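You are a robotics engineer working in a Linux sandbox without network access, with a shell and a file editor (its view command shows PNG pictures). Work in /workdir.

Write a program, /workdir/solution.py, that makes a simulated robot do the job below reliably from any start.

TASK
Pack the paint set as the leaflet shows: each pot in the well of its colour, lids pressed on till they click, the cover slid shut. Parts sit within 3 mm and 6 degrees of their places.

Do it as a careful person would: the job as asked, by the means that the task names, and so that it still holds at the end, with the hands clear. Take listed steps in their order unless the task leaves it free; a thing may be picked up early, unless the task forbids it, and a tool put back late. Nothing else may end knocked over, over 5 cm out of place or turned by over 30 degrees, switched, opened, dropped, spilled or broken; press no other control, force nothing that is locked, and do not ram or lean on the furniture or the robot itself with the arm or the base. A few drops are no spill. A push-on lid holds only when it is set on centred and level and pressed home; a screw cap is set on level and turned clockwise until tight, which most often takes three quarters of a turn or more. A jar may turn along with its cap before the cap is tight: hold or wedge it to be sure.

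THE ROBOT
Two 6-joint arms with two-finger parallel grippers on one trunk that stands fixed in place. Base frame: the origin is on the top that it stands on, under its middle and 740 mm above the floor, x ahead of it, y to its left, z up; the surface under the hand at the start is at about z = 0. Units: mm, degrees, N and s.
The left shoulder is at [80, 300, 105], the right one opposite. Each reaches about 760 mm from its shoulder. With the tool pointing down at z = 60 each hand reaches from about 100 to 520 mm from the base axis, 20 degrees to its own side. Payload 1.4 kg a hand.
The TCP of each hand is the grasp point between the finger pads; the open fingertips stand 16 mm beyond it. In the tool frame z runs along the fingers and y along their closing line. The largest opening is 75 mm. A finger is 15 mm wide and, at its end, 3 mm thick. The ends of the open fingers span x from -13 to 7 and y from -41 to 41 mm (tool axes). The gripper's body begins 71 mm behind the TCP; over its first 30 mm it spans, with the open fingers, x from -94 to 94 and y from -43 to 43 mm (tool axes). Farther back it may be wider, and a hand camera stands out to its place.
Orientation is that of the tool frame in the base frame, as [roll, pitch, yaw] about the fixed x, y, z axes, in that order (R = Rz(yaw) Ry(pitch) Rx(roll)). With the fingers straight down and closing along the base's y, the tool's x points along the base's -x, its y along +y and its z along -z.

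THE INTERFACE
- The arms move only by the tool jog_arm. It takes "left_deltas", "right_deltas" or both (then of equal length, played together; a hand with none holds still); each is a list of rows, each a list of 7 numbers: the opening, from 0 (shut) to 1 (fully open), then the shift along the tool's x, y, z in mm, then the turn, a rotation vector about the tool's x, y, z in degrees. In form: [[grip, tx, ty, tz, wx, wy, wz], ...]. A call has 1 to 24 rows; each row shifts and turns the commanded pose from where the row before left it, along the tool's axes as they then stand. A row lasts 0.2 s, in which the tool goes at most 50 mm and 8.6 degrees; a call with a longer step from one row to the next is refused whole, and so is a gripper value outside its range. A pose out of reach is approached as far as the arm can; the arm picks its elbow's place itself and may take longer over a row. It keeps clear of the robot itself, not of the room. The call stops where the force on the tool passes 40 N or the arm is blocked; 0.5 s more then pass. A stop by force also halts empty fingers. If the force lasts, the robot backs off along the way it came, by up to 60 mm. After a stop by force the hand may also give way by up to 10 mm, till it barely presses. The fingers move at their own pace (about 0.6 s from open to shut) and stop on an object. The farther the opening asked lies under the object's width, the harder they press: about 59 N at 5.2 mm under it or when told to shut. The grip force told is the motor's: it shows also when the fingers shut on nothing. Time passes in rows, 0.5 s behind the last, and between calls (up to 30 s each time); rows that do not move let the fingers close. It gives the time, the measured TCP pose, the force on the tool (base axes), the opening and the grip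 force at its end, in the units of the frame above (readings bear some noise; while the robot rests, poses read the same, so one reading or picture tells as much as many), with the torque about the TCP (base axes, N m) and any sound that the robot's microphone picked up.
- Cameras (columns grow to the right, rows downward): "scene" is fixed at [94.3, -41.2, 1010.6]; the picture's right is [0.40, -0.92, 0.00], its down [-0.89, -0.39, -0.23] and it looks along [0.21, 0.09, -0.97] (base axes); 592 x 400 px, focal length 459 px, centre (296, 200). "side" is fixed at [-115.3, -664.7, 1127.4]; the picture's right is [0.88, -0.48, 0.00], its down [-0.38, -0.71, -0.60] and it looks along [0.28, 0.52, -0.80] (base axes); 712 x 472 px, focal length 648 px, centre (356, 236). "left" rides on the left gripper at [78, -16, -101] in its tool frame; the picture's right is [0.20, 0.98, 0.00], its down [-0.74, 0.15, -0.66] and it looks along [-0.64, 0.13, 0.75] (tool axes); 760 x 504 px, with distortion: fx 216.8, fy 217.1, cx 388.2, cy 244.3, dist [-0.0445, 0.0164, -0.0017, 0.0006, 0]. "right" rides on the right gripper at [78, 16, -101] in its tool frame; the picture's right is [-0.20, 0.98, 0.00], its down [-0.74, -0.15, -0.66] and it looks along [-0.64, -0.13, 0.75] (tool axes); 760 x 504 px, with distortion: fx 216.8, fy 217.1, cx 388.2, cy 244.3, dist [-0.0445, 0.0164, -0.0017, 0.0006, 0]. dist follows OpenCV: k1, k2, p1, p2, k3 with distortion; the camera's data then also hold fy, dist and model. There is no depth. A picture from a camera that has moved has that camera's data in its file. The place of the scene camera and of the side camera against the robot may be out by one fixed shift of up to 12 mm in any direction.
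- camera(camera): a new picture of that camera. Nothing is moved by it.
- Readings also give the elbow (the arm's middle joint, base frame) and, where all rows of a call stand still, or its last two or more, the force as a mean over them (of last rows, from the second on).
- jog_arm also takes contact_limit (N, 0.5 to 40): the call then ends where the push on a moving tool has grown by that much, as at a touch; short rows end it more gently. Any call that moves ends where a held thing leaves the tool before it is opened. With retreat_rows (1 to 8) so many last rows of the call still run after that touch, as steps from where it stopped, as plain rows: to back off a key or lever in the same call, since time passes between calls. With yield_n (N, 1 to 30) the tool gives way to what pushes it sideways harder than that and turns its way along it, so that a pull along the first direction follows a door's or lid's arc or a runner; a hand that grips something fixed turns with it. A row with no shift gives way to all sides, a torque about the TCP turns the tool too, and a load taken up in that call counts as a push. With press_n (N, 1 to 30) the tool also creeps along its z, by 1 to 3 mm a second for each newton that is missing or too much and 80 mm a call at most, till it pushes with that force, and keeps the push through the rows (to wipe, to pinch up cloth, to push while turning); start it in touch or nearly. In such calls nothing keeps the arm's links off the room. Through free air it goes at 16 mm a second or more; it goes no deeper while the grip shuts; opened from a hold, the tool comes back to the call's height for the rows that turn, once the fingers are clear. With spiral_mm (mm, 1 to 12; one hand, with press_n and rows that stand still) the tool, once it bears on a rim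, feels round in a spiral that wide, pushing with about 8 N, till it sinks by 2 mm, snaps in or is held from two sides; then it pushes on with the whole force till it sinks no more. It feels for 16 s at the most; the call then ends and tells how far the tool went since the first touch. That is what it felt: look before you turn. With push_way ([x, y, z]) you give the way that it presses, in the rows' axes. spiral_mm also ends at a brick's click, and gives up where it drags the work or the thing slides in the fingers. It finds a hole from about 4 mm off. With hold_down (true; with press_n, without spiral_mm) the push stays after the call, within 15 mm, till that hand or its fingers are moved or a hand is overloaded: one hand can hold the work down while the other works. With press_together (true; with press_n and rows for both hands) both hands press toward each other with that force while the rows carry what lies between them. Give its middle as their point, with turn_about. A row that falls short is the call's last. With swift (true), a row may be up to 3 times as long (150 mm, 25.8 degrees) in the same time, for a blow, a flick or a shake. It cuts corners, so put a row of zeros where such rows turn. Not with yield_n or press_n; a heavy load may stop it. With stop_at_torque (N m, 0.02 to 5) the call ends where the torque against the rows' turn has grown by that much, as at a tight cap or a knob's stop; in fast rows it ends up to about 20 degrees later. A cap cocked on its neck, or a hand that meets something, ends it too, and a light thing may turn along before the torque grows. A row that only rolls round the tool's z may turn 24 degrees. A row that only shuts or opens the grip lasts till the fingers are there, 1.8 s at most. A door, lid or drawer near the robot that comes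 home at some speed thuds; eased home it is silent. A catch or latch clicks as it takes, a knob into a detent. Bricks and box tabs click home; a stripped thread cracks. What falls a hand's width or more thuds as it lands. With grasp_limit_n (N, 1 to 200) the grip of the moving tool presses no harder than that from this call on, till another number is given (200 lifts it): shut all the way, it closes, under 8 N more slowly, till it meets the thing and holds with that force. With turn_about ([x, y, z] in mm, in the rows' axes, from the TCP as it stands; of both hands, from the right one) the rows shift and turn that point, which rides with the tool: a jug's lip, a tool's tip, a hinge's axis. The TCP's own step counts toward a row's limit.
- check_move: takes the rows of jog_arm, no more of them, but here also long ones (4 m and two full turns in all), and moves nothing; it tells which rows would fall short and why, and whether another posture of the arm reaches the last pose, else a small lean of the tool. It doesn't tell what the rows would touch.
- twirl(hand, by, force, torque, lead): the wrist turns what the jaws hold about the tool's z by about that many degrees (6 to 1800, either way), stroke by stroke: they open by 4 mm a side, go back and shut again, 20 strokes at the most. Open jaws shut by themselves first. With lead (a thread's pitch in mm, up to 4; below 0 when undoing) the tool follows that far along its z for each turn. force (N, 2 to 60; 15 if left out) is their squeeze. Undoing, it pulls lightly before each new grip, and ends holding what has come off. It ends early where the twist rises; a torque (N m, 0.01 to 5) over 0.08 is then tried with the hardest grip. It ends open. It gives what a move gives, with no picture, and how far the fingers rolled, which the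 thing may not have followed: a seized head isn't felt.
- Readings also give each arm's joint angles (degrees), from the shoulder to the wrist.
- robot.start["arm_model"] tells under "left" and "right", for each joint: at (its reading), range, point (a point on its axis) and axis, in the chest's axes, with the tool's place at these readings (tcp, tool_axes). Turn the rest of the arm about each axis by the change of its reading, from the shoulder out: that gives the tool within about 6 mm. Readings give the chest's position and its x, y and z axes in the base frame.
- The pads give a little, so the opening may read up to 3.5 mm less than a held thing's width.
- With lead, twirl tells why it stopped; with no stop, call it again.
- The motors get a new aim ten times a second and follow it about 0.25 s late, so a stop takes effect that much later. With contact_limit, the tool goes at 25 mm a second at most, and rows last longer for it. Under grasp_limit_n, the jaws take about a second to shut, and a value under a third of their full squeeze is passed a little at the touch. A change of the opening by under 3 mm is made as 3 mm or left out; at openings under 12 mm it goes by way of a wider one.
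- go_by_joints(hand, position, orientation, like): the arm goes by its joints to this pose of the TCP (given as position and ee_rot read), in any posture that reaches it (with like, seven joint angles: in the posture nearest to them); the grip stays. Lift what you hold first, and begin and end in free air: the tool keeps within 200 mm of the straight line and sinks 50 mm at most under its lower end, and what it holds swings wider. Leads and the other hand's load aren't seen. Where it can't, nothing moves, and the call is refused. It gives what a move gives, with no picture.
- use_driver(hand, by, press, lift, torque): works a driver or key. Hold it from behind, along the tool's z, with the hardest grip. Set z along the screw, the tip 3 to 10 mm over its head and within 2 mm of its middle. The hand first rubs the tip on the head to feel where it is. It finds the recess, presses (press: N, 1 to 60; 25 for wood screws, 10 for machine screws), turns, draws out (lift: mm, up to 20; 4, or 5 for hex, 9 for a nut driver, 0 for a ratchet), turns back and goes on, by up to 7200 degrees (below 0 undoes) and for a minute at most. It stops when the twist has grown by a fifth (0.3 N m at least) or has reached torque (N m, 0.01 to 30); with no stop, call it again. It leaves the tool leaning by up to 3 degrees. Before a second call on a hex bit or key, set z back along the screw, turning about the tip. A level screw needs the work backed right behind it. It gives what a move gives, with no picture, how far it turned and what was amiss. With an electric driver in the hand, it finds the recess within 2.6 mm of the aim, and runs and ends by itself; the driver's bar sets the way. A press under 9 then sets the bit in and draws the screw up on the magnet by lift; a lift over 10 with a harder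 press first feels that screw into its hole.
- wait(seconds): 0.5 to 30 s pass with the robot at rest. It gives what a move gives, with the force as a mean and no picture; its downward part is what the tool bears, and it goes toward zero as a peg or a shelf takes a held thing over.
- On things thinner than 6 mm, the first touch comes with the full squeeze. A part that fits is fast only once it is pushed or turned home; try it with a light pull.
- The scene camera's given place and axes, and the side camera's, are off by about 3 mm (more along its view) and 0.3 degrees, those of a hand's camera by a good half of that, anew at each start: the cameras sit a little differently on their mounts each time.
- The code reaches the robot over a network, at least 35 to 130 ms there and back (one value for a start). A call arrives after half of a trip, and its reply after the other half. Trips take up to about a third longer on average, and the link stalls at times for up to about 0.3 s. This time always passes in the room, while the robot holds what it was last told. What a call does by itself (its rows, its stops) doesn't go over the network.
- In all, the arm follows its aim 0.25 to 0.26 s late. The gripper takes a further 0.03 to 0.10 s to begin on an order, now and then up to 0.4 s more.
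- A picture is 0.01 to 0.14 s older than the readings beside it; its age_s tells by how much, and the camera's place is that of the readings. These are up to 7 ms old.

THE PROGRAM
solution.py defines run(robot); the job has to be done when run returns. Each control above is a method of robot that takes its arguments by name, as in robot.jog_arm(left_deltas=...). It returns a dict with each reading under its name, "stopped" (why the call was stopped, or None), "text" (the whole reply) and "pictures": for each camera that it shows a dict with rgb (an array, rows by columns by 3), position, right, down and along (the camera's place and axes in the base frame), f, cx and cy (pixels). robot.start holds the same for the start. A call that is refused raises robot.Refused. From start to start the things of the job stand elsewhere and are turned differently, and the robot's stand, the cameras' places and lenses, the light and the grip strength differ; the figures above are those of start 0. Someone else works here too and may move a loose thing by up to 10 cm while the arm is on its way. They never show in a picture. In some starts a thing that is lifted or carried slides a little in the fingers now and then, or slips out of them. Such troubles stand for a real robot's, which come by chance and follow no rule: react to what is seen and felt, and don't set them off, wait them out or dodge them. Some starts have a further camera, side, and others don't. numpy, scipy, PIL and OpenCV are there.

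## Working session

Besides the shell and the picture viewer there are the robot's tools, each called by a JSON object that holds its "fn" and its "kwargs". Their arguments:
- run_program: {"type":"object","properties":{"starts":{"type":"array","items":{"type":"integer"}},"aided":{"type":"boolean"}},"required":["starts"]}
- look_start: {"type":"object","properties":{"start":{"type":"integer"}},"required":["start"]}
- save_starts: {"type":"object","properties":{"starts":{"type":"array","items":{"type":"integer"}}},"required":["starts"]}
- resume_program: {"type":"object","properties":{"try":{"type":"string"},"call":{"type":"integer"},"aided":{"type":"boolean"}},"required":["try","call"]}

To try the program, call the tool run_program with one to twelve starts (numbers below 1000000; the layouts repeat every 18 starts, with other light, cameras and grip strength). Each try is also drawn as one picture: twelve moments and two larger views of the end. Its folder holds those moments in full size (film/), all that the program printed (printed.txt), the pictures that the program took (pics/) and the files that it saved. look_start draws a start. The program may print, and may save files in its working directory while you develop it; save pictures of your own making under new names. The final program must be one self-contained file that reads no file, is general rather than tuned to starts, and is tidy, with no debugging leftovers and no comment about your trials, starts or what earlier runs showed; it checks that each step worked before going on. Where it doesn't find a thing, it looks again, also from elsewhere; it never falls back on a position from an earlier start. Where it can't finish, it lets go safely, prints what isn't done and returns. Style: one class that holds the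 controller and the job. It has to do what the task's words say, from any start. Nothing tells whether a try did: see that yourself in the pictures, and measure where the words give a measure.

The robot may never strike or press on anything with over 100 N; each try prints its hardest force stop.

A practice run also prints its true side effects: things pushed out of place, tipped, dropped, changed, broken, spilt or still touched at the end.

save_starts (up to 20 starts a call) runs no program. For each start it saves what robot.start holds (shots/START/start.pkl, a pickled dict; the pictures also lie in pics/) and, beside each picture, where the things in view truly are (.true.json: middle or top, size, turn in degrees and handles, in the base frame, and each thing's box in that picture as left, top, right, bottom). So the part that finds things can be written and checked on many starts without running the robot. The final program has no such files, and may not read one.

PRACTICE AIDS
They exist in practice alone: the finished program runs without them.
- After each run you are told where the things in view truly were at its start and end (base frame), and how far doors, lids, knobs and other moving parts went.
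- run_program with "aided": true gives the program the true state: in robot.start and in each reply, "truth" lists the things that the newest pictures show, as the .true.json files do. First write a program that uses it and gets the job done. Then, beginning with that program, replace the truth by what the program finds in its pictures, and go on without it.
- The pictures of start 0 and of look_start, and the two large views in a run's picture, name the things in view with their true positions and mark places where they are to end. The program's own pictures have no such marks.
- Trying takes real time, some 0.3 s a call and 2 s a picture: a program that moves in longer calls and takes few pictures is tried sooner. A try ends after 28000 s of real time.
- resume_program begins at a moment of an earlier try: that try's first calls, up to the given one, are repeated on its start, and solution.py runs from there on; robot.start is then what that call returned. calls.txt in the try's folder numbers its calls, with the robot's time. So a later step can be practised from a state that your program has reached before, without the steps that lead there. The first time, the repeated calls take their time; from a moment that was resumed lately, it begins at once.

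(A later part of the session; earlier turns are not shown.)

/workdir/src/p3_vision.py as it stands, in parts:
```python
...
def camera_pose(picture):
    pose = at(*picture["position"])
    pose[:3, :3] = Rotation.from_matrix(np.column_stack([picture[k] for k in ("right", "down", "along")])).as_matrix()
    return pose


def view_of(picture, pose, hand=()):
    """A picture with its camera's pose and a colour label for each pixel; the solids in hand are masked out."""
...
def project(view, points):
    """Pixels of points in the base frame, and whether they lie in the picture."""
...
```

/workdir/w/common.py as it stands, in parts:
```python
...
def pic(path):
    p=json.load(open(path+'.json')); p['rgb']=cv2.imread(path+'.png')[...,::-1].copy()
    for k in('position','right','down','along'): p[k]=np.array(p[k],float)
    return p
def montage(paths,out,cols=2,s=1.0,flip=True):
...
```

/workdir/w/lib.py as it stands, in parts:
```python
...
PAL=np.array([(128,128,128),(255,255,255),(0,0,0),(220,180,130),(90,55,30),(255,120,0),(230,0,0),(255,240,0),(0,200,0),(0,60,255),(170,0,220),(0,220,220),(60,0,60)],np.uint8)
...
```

```bash
cd /workdir; cat src/p2_shapes.py src/p3_vision.py
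```

```text
# ---------------------------------------------------------------- shapes

TABLE, WHITE, DARK, WOOD, BROWN, ORANGE, RED, YELLOW, GREEN, BLUE, PURPLE, OTHER, UNSEEN, AROUND = range(14)
PAINTS = {"red": RED, "yellow": YELLOW, "green": GREEN, "blue": BLUE}
FLOOR, WELL_FLOOR, LEDGE, SHELF, RIM = 10.0, 4.0, 29.0, 44.0, 53.0
WELL_X, WELL_Y = (-64.5, -21.5, 21.5, 64.5), 20.0
SLOT_X, SLOT_Y = (-43.0, 0.0, 43.0), -16.0
BRUSH_Y = -37.0


def solid(corners, colour=DARK):
    """Convex body; a face is a row of outward normal and offset."""
    corners = np.asarray(corners, float)
    return Record(corners=corners, faces=np.unique(ConvexHull(corners).equations.round(6), axis=0), colour=colour)


def box(xs, ys, zs, colour=WOOD):
    return solid(grid(xs, ys, zs), colour)


def circle(radius, z, count=14):
    return apply(turn(2, np.arange(count) * 360 / count), [[radius, 0, z]])[:, 0]


def drum(radius, low, high, colour, top_radius=None):
    return solid(np.vstack([circle(radius, low), circle(top_radius or radius, high)]), colour)


def moved(pose, solids):
    back = inv(pose)
    return [Record(corners=apply(pose, s.corners), faces=s.faces @ back, colour=s.colour) for s in solids]


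def line(*corners, step=4.0):
    """Edge samples along a polyline: rows of a point, the stretch it stands for, and a radius (0 for a sharp edge)."""
    rows = []
    for a, b in zip(np.array(corners[:-1], float), np.array(corners[1:], float)):
        length = np.linalg.norm(b - a)
        count = max(2, round(length / step))
        rows += [[*(a + (b - a) * (k + 0.5) / count), *(b - a) / count, 0.0] for k in range(count)]
    return np.array(rows)


def ring(radius, z, count=36):
    points = circle(radius, z, count)
    return np.column_stack([points, np.cross([0, 0, 2 * np.pi / count], points), np.zeros(count)])


def flanks(radius, low, high, step=2.5):
    """Samples of the two outlines of a cylinder about z, which depend on where it is seen from."""
    rows = line((0, 0, low), (0, 0, high), step=step)
    return np.vstack([rows + np.eye(7)[6] * side * radius for side in (-1, 1)])


def moved_edges(pose, edges):
    return np.column_stack([apply(pose, edges[:, :3]), edges[:, 3:6] @ pose[:3, :3].T, edges[:, 6]])


def shape_of(solids, edges, colour, period):
    """A model: period is the turn in degrees after which it looks the same, 0 for a round thing."""
    corners = np.vstack([s.corners for s in solids])
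    return Record(solids=solids, edges=np.vstack(edges), colour=colour, period=period,
                  low=corners.min(0), high=corners.max(0))


def case_shape():
    """The case: x points to its open end and y to the side of the wells."""
    solids = [box((-88, 88), (-58, 58), (0, FLOOR)), box((-95, -88), (-65, 65), (0, RIM)),
              box((88, 95), (-62, 62), (0, SHELF))]
    edges = [line((66, -65, RIM), (-95, -65, RIM), (-95, 65, RIM), (66, 65, RIM), (66, 57.8, RIM), (-87.8, 57.8, RIM),
                  (-87.8, -57.8, RIM), (66, -57.8, RIM), (66, -65, RIM)),
             line((66, -57.8, SHELF), (87.85, -57.8, SHELF), (87.85, 57.8, SHELF), (66, 57.8, SHELF)),
             line((95, -60, SHELF), (95, 60, SHELF)),
             line((-95, -65, 0), (95, -65, 0), (95, 65, 0), (-95, 65, 0), (-95, -65, 0), step=8)]
    for s in (-1, 1):
        solids += [box((-95, 66), (s * 58, s * 65), (0, RIM)), box((66, 95), (s * 58, s * 62), (0, SHELF)),
                   box((66, 95), (s * 62, s * 65), (0, 49)), box((-88, 88), (s * 55, s * 58), (0, LEDGE)),
                   box((s * 85, s * 88), (-58, 58), (0, LEDGE))]
        edges += [line((68, s * y, 49.1), (95, s * y, 49.1)) for y in (62.1, 65)]
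        edges += [line((s * 95, y, 2), (s * 95, y, SHELF), step=7) for y in (-65, 65)]
        for z in (FLOOR, LEDGE):
            edges += [line((x - 17, s * 54.9, z), (x + 17, s * 54.9, z), step=6) for x in WELL_X]
            edges += [line((s * 84.9, a, z), (s * 84.9, b, z), step=6) for a, b in ((-50, -20), (-12, 50))]
        for side in (-2.3, 2.3):
            edges += [line((x + side, s * 54.9, 12), (x + side, s * 54.9, 27)) for x in SLOT_X]
            edges += [line((s * 84.9, SLOT_Y + side, 12), (s * 84.9, SLOT_Y + side, 27))]
    for x, colour in zip(WELL_X, PAINTS.values()):
        solids += moved(at(x, WELL_Y), [drum(15, FLOOR - 1, FLOOR + 0.1, colour)])
        edges += [moved_edges(at(x, WELL_Y), ring(15.7, FLOOR, 24))]
    return shape_of(solids, edges, WOOD, 360)


def divider_shape(half, notches, colour):
    """A strip along x; a notch in its top is given by its middle and its half width."""
    stops = [-half] + [x + s * wide for x, wide in notches for s in (-1, 1)] + [half]
    solids = [box(span, (-2, 2), (0, 11 if k % 2 else 22), colour) for k, span in enumerate(zip(stops, stops[1:]))]
    edges = [line((s * half, y, 2), (s * half, y, 22), step=2) for s in (-1, 1) for y in (-2.1, 2.1)]
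    for a, b in zip(stops[::2], stops[1::2]):
        edges += [line((a, y, 22), (b, y, 22), step=3) for y in (-2.15, 2.15)]
        edges += [line((x, -1.5, 22), (x, 1.5, 22), step=0.7) for x in (a, b)]
    return shape_of(solids, edges, colour, 180 if len(notches) > 1 else 360)


def rack_shape():
    """The plate that holds the dividers; its origin lies under the long one."""
    outline = line((-97, -116, 10), (97, -116, 10), (97, 12, 10), (-97, 12, 10), (-97, -116, 10), step=5)
    return shape_of([box((-97, 97), (-116, 12), (0, 10), BROWN)], [outline], BROWN, 360)


def pot_shape(colour):
    solids = [drum(14.8, 0, 24.2, colour), drum(13.9, 24.2, 30.6, WHITE), drum(12.3, 30.6, 31.4, colour)]
    edges = [ring(14.6, 0.5), ring(13.85, 24.25), ring(12.25, 31.4), flanks(14.7, 3, 22, 3.5)]
    return shape_of(solids, edges, colour, 0)


def lid_shape():
    return shape_of([drum(16, 0, 10, WHITE)], [ring(16.05, 0), ring(16.05, 10, 48), flanks(16, 1, 9)], WHITE, 0)


def brush_shape():
    """The brush lies along x with its bristles ahead."""
    lying = at(z=6) @ turn(1, 90)
    solids = [drum(5.8, -75, 28.5, PURPLE), drum(5.6, 28.5, 50.5, OTHER), drum(5.8, 50.5, 76, WOOD, 2.5)]
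    edges = [flanks(5.9, -69, 49, 3), ring(5.9, 28.5, 20), ring(5.8, 50.5, 20), ring(3.8, -75.5, 16), ring(1.8, 75.5, 8)]
    return shape_of(moved(lying, solids), [moved_edges(lying, e) for e in edges], PURPLE, 360)


def cover_shape():
    solids = [box((-93, 93), (-61, 61), (0, 3.8)), box((-6.2, 6.2), (-20, 20), (3.8, 19))]
    canopy = [(-50 + 31 * np.cos(a), 11 + 24 * np.sin(a), z) for a in np.linspace(0, np.pi, 7) for z in (3, 3.9)]
    solids += [solid(apply(at(yaw=yaw), canopy), RED) for yaw in (0, 180)]
    edges = [line(*[(x * a, y * b, z) for a, b in ((1, 1), (-1, 1), (-1, -1), (1, -1), (1, 1))], step=3)
             for x, y, z in ((93, 61, 3.8), (93, 61, 0), (6.4, 20.1, 19))]
    return shape_of(solids, edges, WOOD, 180)


def leaflet_shape():
    """The leaflet leans back from its foot, which runs along y."""
    corners = [(0, -212, 0), (0, 212, 0), (140, 212, 264), (140, -212, 264)]
    board = solid(corners + [(x + 3, y, z) for x, y, z in corners], WHITE)
    prop = solid(np.array(corners + [(200, -212, 0), (200, 212, 0)]) * (1, 0.9, 1), OTHER)
    return shape_of([board, *moved(at(2), [prop])], [line(*corners, corners[0], step=6)], WHITE, 360)


def bench_solids():
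    """What stands round the rack, in its frame: the brush rest, the side table, and the other kit with its leaflet."""
    return [box((-124, -96), (-301, -203), (0, 4), OTHER), box((-124, -96), (-301, -290), (0, 21), OTHER),
            box((-124, -96), (-214, -203), (0, 21), OTHER), box((-500, 500), (-1400, -772), (0, 150), OTHER),
            box((-125, 110), (125, 460), (0, 36), OTHER), box((-125, 110), (450, 900), (0, 125), OTHER),
            *moved(at(190, 310), leaflet_shape().solids)]


def stand_solids(bases):
    """The camera pole and the feet of the arms."""
    solids = [drum(48, 0, 70, OTHER), solid(np.vstack([circle(27, 60), circle(27, 600) - (180, 0, 0)]), OTHER)]
    for base in bases:
        solids += moved(at(*base), [box((-37, 37), (-101, 101), (0, 4), OTHER), drum(42, 0, 140, OTHER)])
    return solids


def arm_solids(frames):
    """Ample hulls of an arm's upper arm, forearm and hand."""
    shoulder, elbow, end, _, tool = frames
    knob = grid((-48, 48), (-48, 48), (-48, 48))
    hand = np.vstack([grid((-95, 105), (-60, 60), (-60, -140)), grid((-15, 10), (-45, 45), [16])])
    return [solid(np.vstack([apply(a, knob), apply(b, points)]), OTHER)
            for a, b, points in ((shoulder, elbow, knob), (elbow, end, knob), (end, tool, hand))]


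def finger_shape(width):
    """The two fingers in the tool frame at an opening."""
    solids, edges = [], []
    for s in (-1, 1):
        y = s * width / 2
        solids += [solid([(x, y + s * thick, z) for z, xs, most in ((16, (-7, 7), 2.5), (-57, (-56, 7), 22))
                          for x in xs for thick in (0, most)])]
        edges += [line((8, y + s * 1.2, 12), (6.4, y + s * 9.8, -22), step=2),
                  line((-9.5, y, 12), (-31.5, y, -22), step=2)]
    return shape_of(solids, edges, DARK, 360)


def hand_balls(width):
    """Centres in the tool frame and radii of balls that fill the fingers, palm, camera and wrist, at openings."""
    balls = [(x, s * thick / 2, z, thick / 2, s / 2)
             for z, back, thick in ((15, -6, 2.5), (8, -11, 3.5), (0, -17, 5), (-10, -23, 7), (-22, -30, 10), (-38, -38, 17))
             for x in np.linspace(back, 7 - thick / 2, 3) for s in (-1, 1)]
    balls += [(x, y, -80, 24, 0) for x in (-70, -40, -10) for y in (-38, 0, 38)]
    balls += [(45, 0, -115, 24, 0), (82, -16, -115, 26, 0), (82, 16, -115, 26, 0)]
    balls = np.array(balls + [(-44, 0, z, 46, 0) for z in (-125, -165, -205, -245)])
    return balls[:, :3] + np.multiply.outer(width, np.outer(balls[:, 4], (0, 1, 0))), balls[:, 3]


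def block_of(shape, pose):
    """A block a little larger than a shape at a pose."""
    return moved(pose, [box(*zip(shape.low - 3, shape.high + (3, 3, 0)))])[0]


def footprint(shape):
    """Points that fill a shape's outline just above the table."""
    return grid(*[np.linspace(a, b, int((b - a) / 35) + 2) for a, b in zip(shape.low[:2], shape.high[:2])], [3])


def joined(shape, parts):
    """A shape together with other shapes at poses in its frame."""
    solids = shape.solids + [s for other, pose in parts for s in moved(pose, other.solids)]
    edges = [shape.edges] + [moved_edges(pose, other.edges) for other, pose in parts]
    return shape_of(solids, edges, shape.colour, shape.period)


def entry_depths(eye, rays, solids, shrink=0.0):
    """For each solid and ray, how many ray lengths from the eye the ray enters it; infinity where it misses."""
    depths = np.full((len(solids) + 1, len(rays)), np.inf)
    for row, body in zip(depths, solids):
        rate = rays @ body.faces[:, :3].T + 1e-12
        crossing = -(body.faces @ [*eye, 1] + shrink) / rate
        enter, leave = np.where(rate < 0, crossing, 0).max(1), np.where(rate > 0, crossing, np.inf).min(1)
        row[enter < leave] = enter[enter < leave]
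    return depths


def hidden(eye, points, solids):
    return entry_depths(eye, points - eye, solids, 0.3).min(0) < 1


def clearance(points, solids, within=40.0):
    """Distance of points from the nearest solid, negative inside; capped at within."""
    flat = points.reshape(-1, 3)
    least = np.full(len(flat), within)
    for body in solids:
        near = np.flatnonzero(((flat > body.corners.min(0) - within) & (flat < body.corners.max(0) + within)).all(1))
        least[near] = np.minimum(least[near], (flat[near] @ body.faces[:, :3].T + body.faces[:, 3]).max(1))
    return least.reshape(points.shape[:-1])


# ---------------------------------------------------------------- pictures

def camera_pose(picture):
    pose = at(*picture["position"])
    pose[:3, :3] = Rotation.from_matrix(np.column_stack([picture[k] for k in ("right", "down", "along")])).as_matrix()
    return pose


def view_of(picture, pose, hand=()):
    """A picture with its camera's pose and a colour label for each pixel; the solids in hand are masked out."""
    rgb = np.asarray(picture["rgb"], np.float32)
    shift = 0.0 if "dist" in picture else -0.5
    view = Record(pose=pose, eye=pose[:3, 3], rgb=cv2.GaussianBlur(rgb, (0, 0), 0.7), size=np.array(rgb.shape[1::-1]),
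                  focal=np.array([picture["f"], picture.get("fy", picture["f"])]),
                  centre=np.array([picture["cx"], picture["cy"]]) + shift,
                  dist=np.array(picture.get("dist", np.zeros(5)), float))
    mask = np.zeros(rgb.shape[:2], np.uint8)
    for body in hand:
        cv2.fillConvexPoly(mask, cv2.convexHull(project(view, body.corners)[0].round().astype(np.int32)), 1)
    labels, view.light = colour_labels(view)
    view.labels = np.where(cv2.dilate(mask, np.ones((5, 5))), UNSEEN, labels).astype(np.uint8)
    return view


def project(view, points):
    """Pixels of points in the base frame, and whether they lie in the picture."""
    local = (points - view.eye) @ view.pose[:3, :3]
    depth = np.maximum(local[..., 2], 1.0)
    x, y = np.clip(local[..., 0] / depth, -3, 3), np.clip(local[..., 1] / depth, -3, 3)
    k1, k2, p1, p2, k3 = view.dist
    r2 = x * x + y * y
    gain = 1 + r2 * (k1 + r2 * (k2 + r2 * k3))
    bent = x * gain + 2 * p1 * x * y + p2 * (r2 + 2 * x * x), y * gain + 2 * p2 * x * y + p1 * (r2 + 2 * y * y)
    pixels = np.stack(bent, -1) * view.focal + view.centre
    return pixels, (local[..., 2] > 10) & (r2 < 4.5) & ((pixels > 2) & (pixels < view.size - 3)).all(-1)


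def colours_at(view, points):
    """Colour labels and brightness at points in the base frame."""
    pixels, inside = project(view, points)
    columns, rows = np.moveaxis(np.where(inside[..., None], pixels + 0.5, 0).astype(int), -1, 0)
    return np.where(inside, view.labels[rows, columns], UNSEEN), view.light[rows, columns]


def colour_labels(view):
    """Colour classes and brightness after a white balance on the grey table; white counts as table here."""
    pixels, inside = project(view, grid(range(0, 480, 6), range(-600, 500, 6), [0]))
    samples = view.rgb[pixels[inside, 1].astype(int), pixels[inside, 0].astype(int)]
    samples = samples[(np.ptp(samples, axis=1) < 0.2 * samples.max(1)) & (samples.max(1) > 70)]
    grey = np.median(samples, 0) if len(samples) > 30 else np.full(3, 135.0)
    hue, sat, value = cv2.split(cv2.cvtColor(view.rgb / grey.astype(np.float32), cv2.COLOR_RGB2HSV))
    neutral = (sat < 0.2) | (sat * value < 0.07)
    rules = [(neutral & (value > 0.42), TABLE), (neutral, DARK),
             ((hue < 11) | (hue > 335), RED), ((hue < 26.5) & (sat > 0.52), ORANGE),
             ((hue < 26.5) & (value < 0.75), BROWN), ((hue < 39) | ((hue < 65) & (sat < 0.4)), WOOD),
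             (hue < 65, YELLOW), (hue < 150, GREEN), (hue < 195, OTHER), (hue < 245, BLUE), (hue < 310, PURPLE)]
    return np.select(*zip(*rules), OTHER), value


def swatches(shape, eye):
    """What colours a shape shows to an eye in its own frame: points, labels, and a table that scores what is seen."""
    random = np.random.default_rng(0)
    aims = [random.uniform(shape.low - (7, 7, 0), shape.high + (7, 7, 0), (260, 3))]
    aims += [random.dirichlet(np.full(len(s.corners), 0.3), 14) @ s.corners
             for s in shape.solids if s.colour != shape.colour]
    aims += [random.uniform(shape.low, shape.high, (40, 3)) * keep + bound * (1 - keep) + out * (1 - keep)
             for keep in 1 - np.eye(3)[:2] for bound, out in ((shape.low, -4), (shape.high, 4))]
    rays = np.vstack(aims) - eye
    depths = entry_depths(eye, rays, shape.solids)
    hit = np.isfinite(depths.min(0))
    colours = np.array([s.colour for s in shape.solids] + [AROUND])
    labels = np.where(hit, colours[depths.argmin(0)], AROUND)
    points = eye + rays * np.where(hit, depths.min(0), 1.0)[:, None]
    scores = np.eye(AROUND + 1)
    scores[AROUND] = 0.6
    scores[AROUND, [TABLE, shape.colour]] = 1.0, 0.0
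    scores[:, [DARK, UNSEEN]] = 0.45
    return points[labels != OTHER], labels[labels != OTHER], scores


def colour_match(view, poses, points, labels, scores):
    """How well poses agree with the picture's colours, from 0 to 1; white is what outshines the table around."""
    seen, light = colours_at(view, apply(poses, points))
    ground = (seen == TABLE) & (labels == AROUND)
    level = ((light * ground).sum(-1, keepdims=True) + 1) / (ground.sum(-1, keepdims=True) + 1)
    seen = np.where((seen == TABLE) & (light > 1.17 * level), WHITE, seen)
    weights = np.bincount(labels)[labels] ** -0.6
    return scores[labels, seen] @ weights / weights.sum()


def best_offset(score, spread, rounds, count):
    """Cross-entropy search for the offset with the highest score, starting from a normal spread about zero."""
    random, mean, cov = np.random.default_rng(0), np.zeros(len(spread)), spread
    for _ in range(rounds):
        trials = random.multivariate_normal(mean, cov, count, method="eigh")
        elite = trials[np.argsort(score(trials))[-count // 10:]]
        mean, cov = elite.mean(0), 0.8 * np.cov(elite.T) + 0.2 * cov
    return mean


def fit_colours(view, shape, pose, spread, blockers=()):
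    """The pose near a given one that best matches the picture's colours, and its score."""
    for scale in (1.0, 0.15):
        points, labels, scores = swatches(shape, apply(inv(pose), [view.eye])[0])
        free = ~hidden(view.eye, apply(pose, points), blockers)
        if free.sum() < 20:
            return pose, 0.0
        match = lambda poses: colour_match(view, poses, points[free], labels[free], scores)
        pose = pose @ motion(best_offset(lambda six: match(pose @ motion(six)), spread * scale, 6, 160))
    return pose, np.interp(free[labels != AROUND].mean(), (0, 0.95), (0.45, match(pose)))


def find(view, shape, blockers, allowed):
    """The best few upright places on the table for a shape, as (score, pose); allowed filters points in the base frame."""
    size = shape.high - shape.low
    cell = np.clip(size[:2].mean() / 8, 5, 18)
    xs, ys = np.arange(-60, 640, cell), np.arange(-900, 620, cell)
    seeds = grid(xs, ys, [size[2] * 0.8])
    seen, light = colours_at(view, seeds)
    if shape.colour == WHITE:
        level = median_filter(light.reshape(len(xs), len(ys)), 11).ravel()
        seen = np.where((seen == TABLE) & (light > 1.15 * level), WHITE, seen)
    free = lambda points: allowed(points) & (clearance(points, blockers) > 1) & ~hidden(view.eye, points, blockers)
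    seeds = seeds[seen == shape.colour]
    seeds = seeds[free(seeds)]
    if not len(seeds):
        return []
    seeds = seeds[::len(seeds) // 1200 + 1]
    poses = at(seeds[:, :1], seeds[:, 1:2], 0, np.arange(0, shape.period or 1, 12)).reshape(-1, 4, 4)
    points, labels, scores = swatches(shape, np.array([0, 0, 3000.0]))
    score = np.concatenate([colour_match(view, part, points[::2], labels[::2], scores)
                            for part in np.array_split(poses, len(poses) // 1500 + 1)])
    found = []
    while len(found) < 4 and score.max() > 0.4:
        best = poses[score.argmax()]
        pose, value = fit_colours(view, shape, best, spread_of(cell, cell, 0, 0, 0, 7 * bool(shape.period)), blockers)
        found += [(value, pose)] * bool(free(raised(pose, size[2] * 0.8)[None, :3, 3])[0])
        score[(gap(poses, best) < 0.7 * size[:2].max()) & (np.abs(wrap(yaw_of(poses) - yaw_of(best))) < 40)] = 0
    return sorted(found, key=lambda entry: -entry[0])


def visible_edges(view, shape, pose, blockers):
    """Edge samples that the camera can see: points and stretches in the shape's frame."""
    eye = apply(inv(pose), [view.eye])[0]
    points, stretch, radius = shape.edges[:, :3], shape.edges[:, 3:6], shape.edges[:, 6:]
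    along = stretch / np.linalg.norm(stretch, axis=1, keepdims=True)
    across = np.cross(along, eye - points)
    distance = np.linalg.norm(across, axis=1, keepdims=True) + 1e-9
    across, share = across / distance, np.clip(radius / distance, -1, 1)
    points = points + radius * (across * np.sqrt(1 - share ** 2) + np.cross(across, along) * share)
    placed = apply(pose, points)
    seen = ~hidden(eye, points, shape.solids) & ~hidden(view.eye, placed, blockers) & (colours_at(view, placed)[0] != UNSEEN)
    seen &= distance[:, 0] > 0.25 * np.linalg.norm(eye - points, axis=1)
    return points[seen], stretch[seen]


def edge_profiles(view, pose, points, stretch, offsets):
    """For each edge sample: the colour contrast across it at pixel offsets, its rate with the pose, and its weight."""
    pixels = project(view, apply(pose, points))[0]
    tangent = (project(view, apply(pose, points + 0.1 * stretch))[0] - pixels) * 10
    length = np.linalg.norm(tangent, axis=1) + 1e-9
    tangent /= length[:, None]
    normal = tangent[:, ::-1] * (-1, 1)
    rates = ((project(view, apply(pose @ motion(np.eye(6) * 0.01), points))[0] - pixels) * normal).sum(-1).T / 0.01
    steps = np.concatenate([[offsets[0] - 0.5], offsets, [offsets[-1] + 0.5]])
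    maps = [(pixels[:, None] + steps[:, None] * normal[:, None] + side * tangent[:, None]).astype(np.float32)
            for side in (-1.2, 0, 1.2)]
    colour = np.mean([cv2.remap(view.rgb, m, None, cv2.INTER_CUBIC, borderMode=cv2.BORDER_REPLICATE) for m in maps], 0)
    weights = np.minimum(length / 2.5, 1)
    return np.linalg.norm(colour[:, 2:] - colour[:, :-2], axis=2), rates, weights * min(1, 80 / weights.sum())


def snap_to_edges(view, shape, pose, prior, trust, blockers):
    """Draws a pose onto the nearest edges in the picture, held back by the prior pose."""
    offsets = np.arange(-6, 7) / 2
    fit = Record(pose=prior, spread=inv(trust), count=0, share=0.0, score=-np.inf)
    for _ in range(3):
        points, stretch = visible_edges(view, shape, pose, blockers)
        if len(points) < 12:
            return fit
        contrast, rates, worth = edge_profiles(view, pose, points, stretch, offsets)
        left, middle, right = contrast[:, :-2], contrast[:, 1:-1], contrast[:, 2:]
        peaks = (middle >= left) & (middle > right) & (middle > 4)
        index = np.arange(len(points)), (peaks * np.minimum(middle, 25) * np.exp(-offsets[1:-1] ** 2 / 4)).argmax(1)
        a, b, c = left[index], middle[index], right[index]
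        miss = offsets[1:-1][index[1]] + np.clip(0.25 * (a - c) / np.minimum(a - 2 * b + c, -1e-6), -0.5, 0.5)
        six, away = np.zeros(6), six_of(inv(prior) @ pose)
        for _ in range(5):
            weights = worth * peaks[index] * b / (b + 6) / (0.3 ** 2 + 0.5 * (miss - rates @ six) ** 2)
            normal = trust + rates.T @ (weights[:, None] * rates)
            six = np.linalg.solve(normal, rates.T @ (weights * miss) - trust @ away)
        pose, miss = pose @ motion(six), miss - rates @ six
    score = 3 * worth @ (peaks[index] * b / (b + 12) * np.exp(-miss ** 2)) - 0.5 * (six + away) @ trust @ (six + away)
    share = np.average(peaks[index] & (np.abs(miss) < 0.8), weights=worth)
    return Record(pose=pose, spread=inv(normal), count=len(points), share=share, score=score)


def fit_edges(view, shape, prior, spread, blockers=(), start=None):
    """Pose of a shape from its edges, given a prior pose and its covariance in mm and degrees along the shape's axes.

    The result holds the pose, its covariance, the number of edge samples in sight and the share of them found.
    """
    trust = inv(spread + 1e-6 * np.eye(6))
    pose, roam = (prior, spread) if start is None else (start, inv(trust + np.diag([0.1, 0.1, 0.1, 0.3, 0.3, 0.3])))
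    starts = [pose]
    points, stretch = visible_edges(view, shape, pose, blockers)
    if len(points) >= 12:
        contrast, rates, worth = edge_profiles(view, pose, points, stretch, np.arange(-32, 33) / 2)
        strength = cv2.GaussianBlur(contrast / (contrast + 12), (0, 0), 1.0, sigmaY=0.01)
        rows, away = np.arange(len(points)), six_of(inv(prior) @ pose)

        def score(six):
            columns = np.clip(six @ rates.T * 2 + 32.5, 0, 64).astype(int)
            return 3 * strength[rows, columns] @ worth - 0.5 * ((six + away) @ trust * (six + away)).sum(1)

        starts += [pose @ motion(best_offset(score, roam * scale, 10, 600)) for scale in (1.0, 0.3)]
    return max((snap_to_edges(view, shape, pose, prior, trust, blockers) for pose in starts), key=lambda fit: fit.score)
```

```bash
cd /workdir; for s in 58 67; do echo == $s; grep -n "locate\|>>\|shift" runs/024_start$s/dev.txt | head -60; done; ls runs/024_start58 runs/024_start58/pics | head -40
```

```text
== 58
1:7   locate rack 1 0.8 [291 312   0   0]
2:7   locate case 1 0.8 [ 385   26    0 -154]
3:7   locate cover 1 0.85 [ 302 -293    0   94]
4:7   locate red pot 1 0.72 [ 425 -252    0    0]
5:7   locate yellow pot 1 0.72 None
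6:9   locate yellow pot 3 0.72 None
7:12   locate yellow pot 4 0.72 None
8:14   locate yellow pot 6 0.72 None
9:17   locate yellow pot 7 0.72 None
10:19   locate yellow pot 9 0.72 None
11:22   locate yellow pot 10 0.72 None
12:24   locate yellow pot 12 0.72 None
13:27   locate yellow pot 13 0.72 None
14:29   locate yellow pot 15 0.72 None
15:29   locate yellow pot 15 0.62 None
16:29   locate green pot 15 0.62 [116 -64   0   0]
17:29   locate blue pot 15 0.62 [ 448 -125    0    0]
18:29   locate brush 15 0.62 [  85  177    0 -168]
19:29   locate lid of the red pot 15 0.62 [207 -65   0   0]
20:29   locate lid of the yellow pot 15 0.62 [ 209 -129    0    0]
21:29   locate lid of the green pot 15 0.62 [ 63 130   0   0]
22:29   locate lid of the blue pot 15 0.62 [  48 -141    0    0]
31:57   locate case 1 0.8 [ 385   26    0 -154]
32:57 shift [-8.   0.1]
108:185 >> yellow pot: the yellow pot or the case is nowhere to be seen
109:192   locate case 1 0.8 [ 376   29    0 -154]
110:192   locate cover 1 0.85 [ 294 -292    0   94]
111:192   locate yellow pot 1 0.72 None
112:194   locate yellow pot 3 0.72 None
113:197   locate yellow pot 4 0.72 None
114:199   locate yellow pot 6 0.72 None
115:202   locate yellow pot 7 0.72 None
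116:204   locate yellow pot 9 0.72 None
117:207   locate yellow pot 10 0.72 None
118:209   locate yellow pot 12 0.72 None
119:212   locate yellow pot 13 0.72 None
120:214   locate yellow pot 15 0.72 None
121:214   locate yellow pot 15 0.62 None
122:214   locate green pot 15 0.62 [108 -64   0   0]
123:214   locate blue pot 15 0.62 [ 441 -125    0    0]
124:214   locate brush 15 0.62 [  76  178    0 -168]
125:214   locate lid of the red pot 15 0.62 [199 -65   0   0]
126:214   locate lid of the yellow pot 15 0.62 [ 201 -129    0    0]
127:214   locate lid of the green pot 15 0.62 [  40 -141    0    0]
128:214   locate lid of the blue pot 15 0.62 [ 55 132   0   0]
129:218 >> yellow pot: the yellow pot or the case is nowhere to be seen
130:219   locate case 1 0.8 [ 376   29    0 -154]
131:219   locate cover 1 0.85 [ 294 -292    0   94]
132:219   locate yellow pot 1 0.72 None
133:221   locate yellow pot 3 0.72 None
134:224   locate yellow pot 4 0.72 None
135:226   locate yellow pot 6 0.72 None
136:229   locate yellow pot 7 0.72 None
137:231   locate yellow pot 9 0.72 None
138:234   locate yellow pot 10 0.72 None
139:236   locate yellow pot 12 0.72 None
140:239   locate yellow pot 13 0.72 None
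141:241   locate yellow pot 15 0.72 None
142:241   locate yellow pot 15 0.62 None
143:241   locate green pot 15 0.62 [108 -64   0   0]
== 67
1:7   locate rack 1 0.8 [293 321   0   0]
2:7   locate case 1 0.8 [ 343  113    0 -179]
3:7   locate cover 1 0.85 [ 320 -330    0  151]
4:7   locate red pot 1 0.72 [ 208 -129    0    0]
5:7   locate yellow pot 1 0.72 [237  10   0   0]
6:7   locate green pot 1 0.72 [483 -82   0   0]
7:7   locate blue pot 1 0.72 None
8:9   locate blue pot 3 0.72 None
9:12   locate blue pot 4 0.72 None
10:14   locate blue pot 6 0.72 None
11:17   locate blue pot 7 0.72 None
12:19   locate blue pot 9 0.72 None
13:22   locate blue pot 10 0.72 None
14:24   locate blue pot 12 0.72 None
15:27   locate blue pot 13 0.72 None
16:29   locate blue pot 15 0.72 None
17:29   locate blue pot 15 0.62 None
18:29   locate brush 15 0.62 [ 346 -120    0   74]
19:29   locate lid of the red pot 15 0.62 [ 435 -167    0    0]
20:29   locate lid of the yellow pot 15 0.62 [ 69 -72   0   0]
21:29   locate lid of the green pot 15 0.62 [192 -66   0   0]
22:29   locate lid of the blue pot 15 0.62 [169 179   0   0]
31:57   locate case 1 0.8 [ 343  113    0 -179]
32:57 shift [17.3 -3.7]
123:200 >> blue pot: the blue pot or the case is nowhere to be seen
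124:207   locate case 1 0.8 [ 358  110    0 -179]
125:207   locate cover 1 0.85 [ 337 -333    0  151]
126:207   locate blue pot 1 0.72 None
127:209   locate blue pot 3 0.72 None
128:212   locate blue pot 4 0.72 None
129:214   locate blue pot 6 0.72 None
130:217   locate blue pot 7 0.72 None
131:219   locate blue pot 9 0.72 None
132:222   locate blue pot 10 0.72 None
133:224   locate blue pot 12 0.72 None
134:227   locate blue pot 13 0.72 None
135:229   locate blue pot 15 0.72 None
136:229   locate blue pot 15 0.62 None
137:229   locate brush 15 0.62 [ 363 -124    0   74]
138:229   locate lid of the red pot 15 0.62 [ 453 -170    0    0]
139:229   locate lid of the yellow pot 15 0.62 [ 86 -76   0   0]
140:229   locate lid of the green pot 15 0.62 [209 -70   0   0]
141:229   locate lid of the blue pot 15 0.62 [492  20   0   0]
142:233 >> blue pot: the blue pot or the case is nowhere to be seen
143:234   locate case 1 0.8 [ 358  110    0 -179]
144:234   locate cover 1 0.85 [ 337 -333    0  151]
145:234   locate blue pot 1 0.72 None
146:236   locate blue pot 3 0.72 None
147:239   locate blue pot 4 0.72 None
148:241   locate blue pot 6 0.72 None
149:244   locate blue pot 7 0.72 None
150:246   locate blue pot 9 0.72 None
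151:249   locate blue pot 10 0.72 None
152:251   locate blue pot 12 0.72 None
153:254   locate blue pot 13 0.72 None
154:256   locate blue pot 15 0.72 None
155:256   locate blue pot 15 0.62 None
156:256   locate brush 15 0.62 [ 363 -124    0   73]
157:256   locate lid of the red pot 15 0.62 [209 -70   0   0]
158:256   locate lid of the yellow pot 15 0.62 [ 86 -76   0   0]
runs/024_start58:
calls.txt
dev.txt
film
film.png
log.pkl
pics
printed.txt
solution.py

runs/024_start58/pics:
000_left.json
000_left.png
000_right.json
000_right.png
000_scene.json
000_scene.png
000_side.json
000_side.png
009_scene.json
009_scene.png
010_left.json
010_left.png
011_right.json
011_right.png
015_scene.json
015_scene.png
016_left.json
016_left.png
017_right.json
017_right.png
022_scene.json
022_scene.png
023_left.json
023_left.png
024_right.json
024_right.png
028_scene.json
028_scene.png
029_left.json
```

```bash
cd /workdir; cat w/lib.py w/common.py w/dry.py w/dryall.sh; ls shots | tr '\n' ' '
```

```text
import glob
for _f in sorted(glob.glob('/workdir/src/p[0-3]*.py')): exec(compile(open(_f).read(),_f,'exec'))
from common import load,truth,save,pic,montage,crop,scatter,pickle
import time,sys
np.set_printoptions(suppress=True,linewidth=200,precision=2)
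PAL=np.array([(128,128,128),(255,255,255),(0,0,0),(220,180,130),(90,55,30),(255,120,0),(230,0,0),(255,240,0),(0,200,0),(0,60,255),(170,0,220),(0,220,220),(60,0,60)],np.uint8)
def overlay(view,items,s=2,box=None,flip=True,rgb=None,gamma=1):
    im=np.clip(view.rgb if rgb is None else rgb,0,255); im=(255*(im/255.)**gamma).astype(np.uint8); P=[]
    for it in items:
        pts,_=visible_edges(view,it[0],it[1],it[2] if len(it)>2 else ()); P.append(project(view,apply(it[1],pts))[0])
    if box is None: box=(0,0,*view.size)
    elif np.isscalar(box):
        c=np.clip((np.vstack(P).min(0)+np.vstack(P).max(0))/2 if len(np.vstack(P)) else view.size/2,box/2,view.size-box/2).astype(int); box=(c[0]-box//2,c[1]-box//2,c[0]+box//2,c[1]+box//2)
    im=cv2.resize(im[box[1]:box[3],box[0]:box[2]],None,fx=s,fy=s,interpolation=cv2.INTER_CUBIC)
    for u,col in zip(P,[(255,0,255),(0,255,255),(0,255,0),(255,0,0)]*9):
        for a in u-box[:2]: cv2.circle(im,tuple((((a+.5)*s-.5)*16).round().astype(int)),14,col,-1,cv2.LINE_AA,4)
    return np.ascontiguousarray(im[::-1,::-1]) if flip else im
def tpose(t): return at(t['centre'][0],t['centre'][1],t['foot_top_z'][0],t['yaw'])
import os
if os.path.exists('/workdir/w/m.png'): os.remove('/workdir/w/m.png')
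def labels_at(v,p): return colours_at(v,p)[0]
import cv2, numpy as np, pickle, json, glob
def load(i): return pickle.load(open(f'/workdir/shots/{i}/start.pkl','rb'))
def truth(i):
    th={}
    for f in glob.glob(f'/workdir/shots/{i}/pics/*.true.json'):
        for t in json.load(open(f))['things']:
            th[(t['name'],tuple(t['centre']))]=t
    return list(th.values())
def proj(p,X):
    X=np.asarray(X,float); d=X-np.asarray(p['position'])
    x=d@np.asarray(p['right']); y=d@np.asarray(p['down']); z=d@np.asarray(p['along'])
    x=x/z;y=y/z
    if 'dist' in p:
        k1,k2,p1,p2,k3=p['dist']; r2=x*x+y*y; g=1+k1*r2+k2*r2*r2+k3*r2**3
        x,y=x*g+2*p1*x*y+p2*(r2+2*x*x), y*g+p1*(r2+2*y*y)+2*p2*x*y
    return np.stack([p['f']*x+p['cx'],p.get('fy',p['f'])*y+p['cy']],-1)
def planeview(p,O,U,V,w,h,s):
    u,v=np.meshgrid((np.arange(int(w*s))+.5)/s,(np.arange(int(h*s))+.5)/s)
    X=np.asarray(O,float)+u[...,None]*np.asarray(U,float)+v[...,None]*np.asarray(V,float)
    q=proj(p,X).astype(np.float32)
    return cv2.remap(p['rgb'],q[...,0],q[...,1],cv2.INTER_CUBIC)
def save(n,rgb): cv2.imwrite(n,rgb[...,::-1])
def pic(path):
    p=json.load(open(path+'.json')); p['rgb']=cv2.imread(path+'.png')[...,::-1].copy()
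    for k in('position','right','down','along'): p[k]=np.array(p[k],float)
    return p
def montage(paths,out,cols=2,s=1.0,flip=True):
    ims=[]
    for f in paths:
        a=cv2.imread(f) if isinstance(f,str) else f[...,::-1]
        if flip: a=a[::-1,::-1]
        a=cv2.resize(a,None,fx=s,fy=s,interpolation=cv2.INTER_CUBIC if s>=1 else cv2.INTER_AREA)
        if isinstance(f,str): cv2.putText(a,f.split('/')[-1][:-4],(4,16),0,.55,(255,0,255),2)
        ims.append(a)
    H=max(i.shape[0] for i in ims);W=max(i.shape[1] for i in ims)
    ims=[np.pad(i,((0,H-i.shape[0]),(0,W-i.shape[1]),(0,0))) for i in ims]
    while len(ims)%cols: ims.append(np.zeros_like(ims[0]))
    cv2.imwrite(out,np.vstack([np.hstack(ims[j:j+cols]) for j in range(0,len(ims),cols)]))
def crop(f,box,s,flip=True,gamma=1.0):
    a=cv2.imread(f) if isinstance(f,str) else f[...,::-1]
    if flip: a=a[::-1,::-1]
    x0,y0,x1,y1=box
    a=cv2.resize(a[y0:y1,x0:x1],None,fx=s,fy=s,interpolation=cv2.INTER_CUBIC)[...,::-1]
    return (255*(a/255.)**gamma).astype(np.uint8)
def scatter(x,y,c,xr,yr,xs,ys,size=(480,400)):
    im=np.full((size[1],size[0],3),30,np.uint8)
    X=lambda v:(v-xr[0])/(xr[1]-xr[0])*size[0]; Y=lambda v:size[1]-(v-yr[0])/(yr[1]-yr[0])*size[1]
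    for v in np.arange(np.ceil(xr[0]/xs)*xs,xr[1],xs): cv2.line(im,(int(X(v)),0),(int(X(v)),size[1]),(70,70,70)); cv2.putText(im,'%g'%round(v,3),(int(X(v)),size[1]-3),0,.35,(255,255,255))
    for v in np.arange(np.ceil(yr[0]/ys)*ys,yr[1],ys): cv2.line(im,(0,int(Y(v))),(size[0],int(Y(v))),(70,70,70)); cv2.putText(im,'%g'%round(v,3),(0,int(Y(v))),0,.35,(255,255,255))
    a=X(np.asarray(x)).astype(int);b=Y(np.asarray(y)).astype(int); ok=(a>=0)&(a<size[0]-1)&(b>=0)&(b<size[1]-1)
    c=np.broadcast_to(c,(len(a),3))
    for i in(0,1):
        for j in(0,1): im[b[ok]+i,a[ok]+j]=c[ok]
    return im
from lib import *
exec(compile(open('/workdir/src/p4_robot.py').read(),'p4','exec'))
class R:
    Refused=KeyError
class Dry(Packer):
    calls=0
    def jog(s,arm,steps,**o):
        s.calls+=1; s.reply=dict(s.reply); c=arm.command
        s.reply[arm.name+'_position']=c[:3,3]; s.reply[arm.name+'_ee_rot']=Rotation.from_matrix(c[:3,:3]).as_euler('xyz',degrees=True); s.reply[arm.name+'_grip_width']=arm.width or s.w; s.clicked=s.clicked or c[2,3]<32
    def settle(s,arm): pass
    def look(s,arm): s.calls+=1
    def seek(s,*a): return True
    def watch_load(s,*a): pass
    def calibrate_camera(s,arm): pass
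    def calibrate(s,arm):
        n=s.calls; s.sightings+=[Record(arm=arm)]*3; Packer.calibrate(s,arm); s.out.append('CAL%s%d'%(arm.name[0],s.calls-n))
    def calibrate_joints(s,arm): pass
    def align_overview(s): s.park(s.working)
    def is_home(s,*a): s.calls+=1; return True
    def miss(s,*a): return np.zeros(6)
    def follow(s,arm,poses,touching=False):
        Packer.follow(s,arm,poses,True); a=joint_angles(arm.links,np.asarray(poses))-arm.offsets
        if body_gap(arm.links,a).min()<5 or room(arm.links,a).min()<2: s.out.append('[gap %d room %d]'%(body_gap(arm.links,a).min(),room(arm.links,a).min()))
    def survey(s):
        for arm in s.arms: s.park(arm)
        s.working=None
        if s.rack.pose is not None: return
        T={}
        for t in truth(s.i): T.setdefault(t['name'],[]).append(levelled(tpose(t)))
        s.case.pose=T['paint case'][0]; P=s.parts; s.rack.pose=T['long divider'][0]
        V=[view_of(p,camera_pose(p)) for k,p in sorted(s.robot.start['pictures'].items()) if k in('scene','side')]
        from scipy.optimize import linear_sum_assignment
        g=grid(np.arange(-18,19,3),np.arange(-18,19,3),[25])
        M=np.array([[sum((colours_at(w,apply(q,g))[0]==p.shape.colour).sum() for w in V) for q in T['paint pot']] for p in P[4:8]])
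        for i,j in zip(*linear_sum_assignment(-M)): P[4+i].pose=T['paint pot'][j]
        P[8].pose=T['chunky brush'][0]; P[13].pose=T['sliding cover'][0]
        for p,q in zip(P[9:13],T['pot lid']): p.pose=q
        for t in s.standing():
            if not t.holder and t is not s.rack: t.pose=at(*s.rng.normal(0,s.noise,2))@t.pose
        for v in V: v.hiding=[]
        V[0].hiding=[x for a in s.arms for x in arm_solids(joint_frames(a.links,joint_angles(a.links,read_pose(s.robot.start,a.name))))]; s.furnish(V[0])
    def carry_out(s,plan):
        thing=plan.thing
        if plan.value>0 and plan.arm.calibrated:
            s.w=thing.widths[plan.hold]
            s.out.append('%s:%s%d%s/%.2f'%(thing.kind[:3],plan.arm.name[0].upper(),LEANS[plan.hold%len(LEANS)],'abcdef'[plan.hold//len(LEANS)].strip('a'),plan.value)+('' if plan.goal is None else '->(%d,%d,%d)'%(*plan.goal[:2,3],yaw_of(plan.goal))))
        Packer.carry_out(s,plan)
if __name__=='__main__':
  for i in (map(int,sys.argv[2:]) if sys.argv[2:] else range(18)):
    r=R(); r.start=load(i); s=Dry(r); s.i=i; s.out=[]; s.noise=float(sys.argv[1]); s.rng=np.random.default_rng(i+int(time.time())); t0=time.time(); s.work(); print(i,' '.join(s.out),'| calls',s.calls,'%.0fs'%(time.time()-t0),flush=True)
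export OMP_NUM_THREADS=1; timeout 560 python dry.py $1 0 1 2 3 4 5 6 7 8 > d1.txt 2>&1 &
timeout 560 python dry.py $1 9 10 11 12 13 14 15 16 17 > d2.txt 2>&1; wait; cat d1.txt d2.txt | grep -v "is packed" | uniq
0 1 10 11 12 13 14 15 16 17 2 3 4 5 6 7 8 9 
```

```bash
cd /workdir/w; cat > h1.py <<'E'
from lib import *
ims=[]
for run,n,c in (('024_start58','009',(85,-100)),('024_start67','009',(74,-83))):
    fs=sorted(glob.glob(f'/workdir/runs/{run}/pics/*_scene.png'))
    p=pic(fs[1][:-4]); v=view_of(p,camera_pose(p))
    u=project(v,np.array([[c[0],c[1],20.]]))[0][0].astype(int)
    b=(max(0,u[0]-50),max(0,u[1]-50),u[0]+50,u[1]+50)
    ims.append(cv2.resize(p['rgb'][b[1]:b[3],b[0]:b[2]],None,fx=5,fy=5,interpolation=cv2.INTER_CUBIC))
    ims.append(cv2.resize(PAL[v.labels][b[1]:b[3],b[0]:b[2]],None,fx=5,fy=5,interpolation=cv2.INTER_NEAREST))
montage(ims,'m.png',2,1,False)
E
python h1.py
```

```text
(no output)
```

View /workdir/w/m.png

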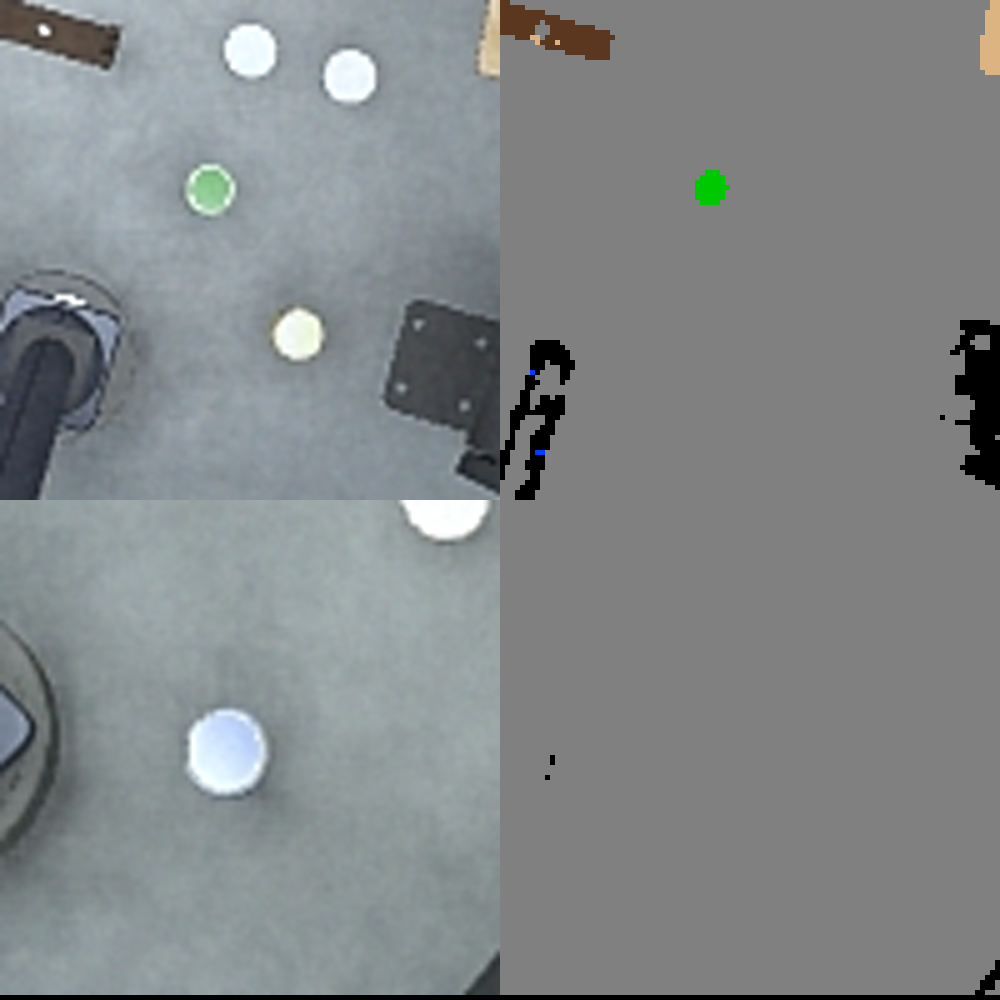

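```bash
cd /workdir; grep -n "==\|>>\|!!" runs/024_start68/dev.txt | cut -c1-330 | sed -n 8,30p; grep -n "calibrated\|shift" runs/024_start68/dev.txt; cd w; timeout 300 python dry.py 0 14
```

```text
107:184 == yellow pot right lean 24 hold 0 val 0.86 from [ 407 -190    0   15] goal None case [ 295 -246    0  -89]
117:202 == green pot right lean 0 hold 0 val 0.43 from [ 131 -402    0    0] goal None case [ 294 -245    0  -89]
128:221 == blue pot right lean 6 hold 0 val 0.81 from [ 247 -394    0    0] goal None case [ 293 -246   -1  -89]
143:247 == brush right lean 6 hold 1 val 0.93 from [ 116 -129    0 -113] goal None case [ 294 -246   -1  -89]
152:264 == lid of the red pot right lean 12 hold 0 val 0.96 from [ 413 -271    0    0] goal None case [ 295 -245    0  -89]
161:281   !! jog_arm None snap []
164:284 == lid of the yellow pot right lean 6 hold 0 val 0.98 from [ 332 -439    0    0] goal None case [ 294 -245    0  -89]
172:300   !! jog_arm None snap []
175:303 == lid of the green pot right lean 12 hold 0 val 0.82 from [ 134 -186    0    0] goal None case [ 294 -246    1  -89]
183:318   !! jog_arm None snap []
186:321 == lid of the blue pot right lean -32 hold 0 val 0.03 from [ 143 -309    0    0] goal [ 165 -330    0  -75] case [ 295 -246    0  -89]
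189:327   !! jog_arm None None ["right hand out of reach, approached as far as the arm can: row 1 (row 1: the arm would meet the robot's body; short by 6.0 mm and 1.0 degrees)"]
190:327 >> lid of the blue pot: the right arm stopped short (out of reach)
191:328   !! jog_arm None None ["right hand out of reach, approached as far as the arm can: row 1 (row 1: the arm would meet the robot's body; short by 12.0 mm and 1.0 degrees)"]
192:328 >> lid of the blue pot: the right arm stopped short (out of reach)
193:329   !! jog_arm None None ["right hand out of reach, approached as far as the arm can: row 1 (row 1: the arm would meet the robot's body; short by 14.0 mm and 1.0 degrees)"]
194:329 >> lid of the blue pot: the right arm stopped short (out of reach)
195:330   !! jog_arm None None ["right hand out of reach, approached as far as the arm can: row 1 (row 1: the arm would meet the robot's body; short by 14.0 mm and 1.0 degrees)"]
196:330 >> lid of the blue pot: the right arm stopped short (out of reach)
197:331   !! jog_arm None None ["right hand out of reach, approached as far as the arm can: row 1 (row 1: the arm would meet the robot's body; short by 14.0 mm and 1.0 degrees)"]
198:331 >> lid of the blue pot: the right arm stopped short (out of reach)
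199:332   !! jog_arm None None ["right hand out of reach, approached as far as the arm can: row 1 (row 1: the arm would meet the robot's body; short by 14.0 mm and 1.0 degrees)"]
200:332 >> lid of the blue pot: the right arm stopped short (out of reach)
23:43 calibrated right [ 0.  -0.9  0.4 -0.7 -0.3 -1.9] [  78.    16.4 -100.8] 7
25:46 shift [-5.4 -6.4]
The paint set is packed.
14 CALr14 div:R12/0.91 div:R12/0.91 div:R6/0.93 div:R6/0.94 pot:R24/0.87 pot:R12/0.96 pot:R0/0.30 pot:R12/0.78 bru:R0b/0.88 lid:R-32b/0.03->(165,-330,-90) [gap -4 room 25] lid:R-16/0.34 lid:R6/0.83 lid:R6/0.98 lid:R6/0.98 cov:R24/0.81 | calls 300 8s
```

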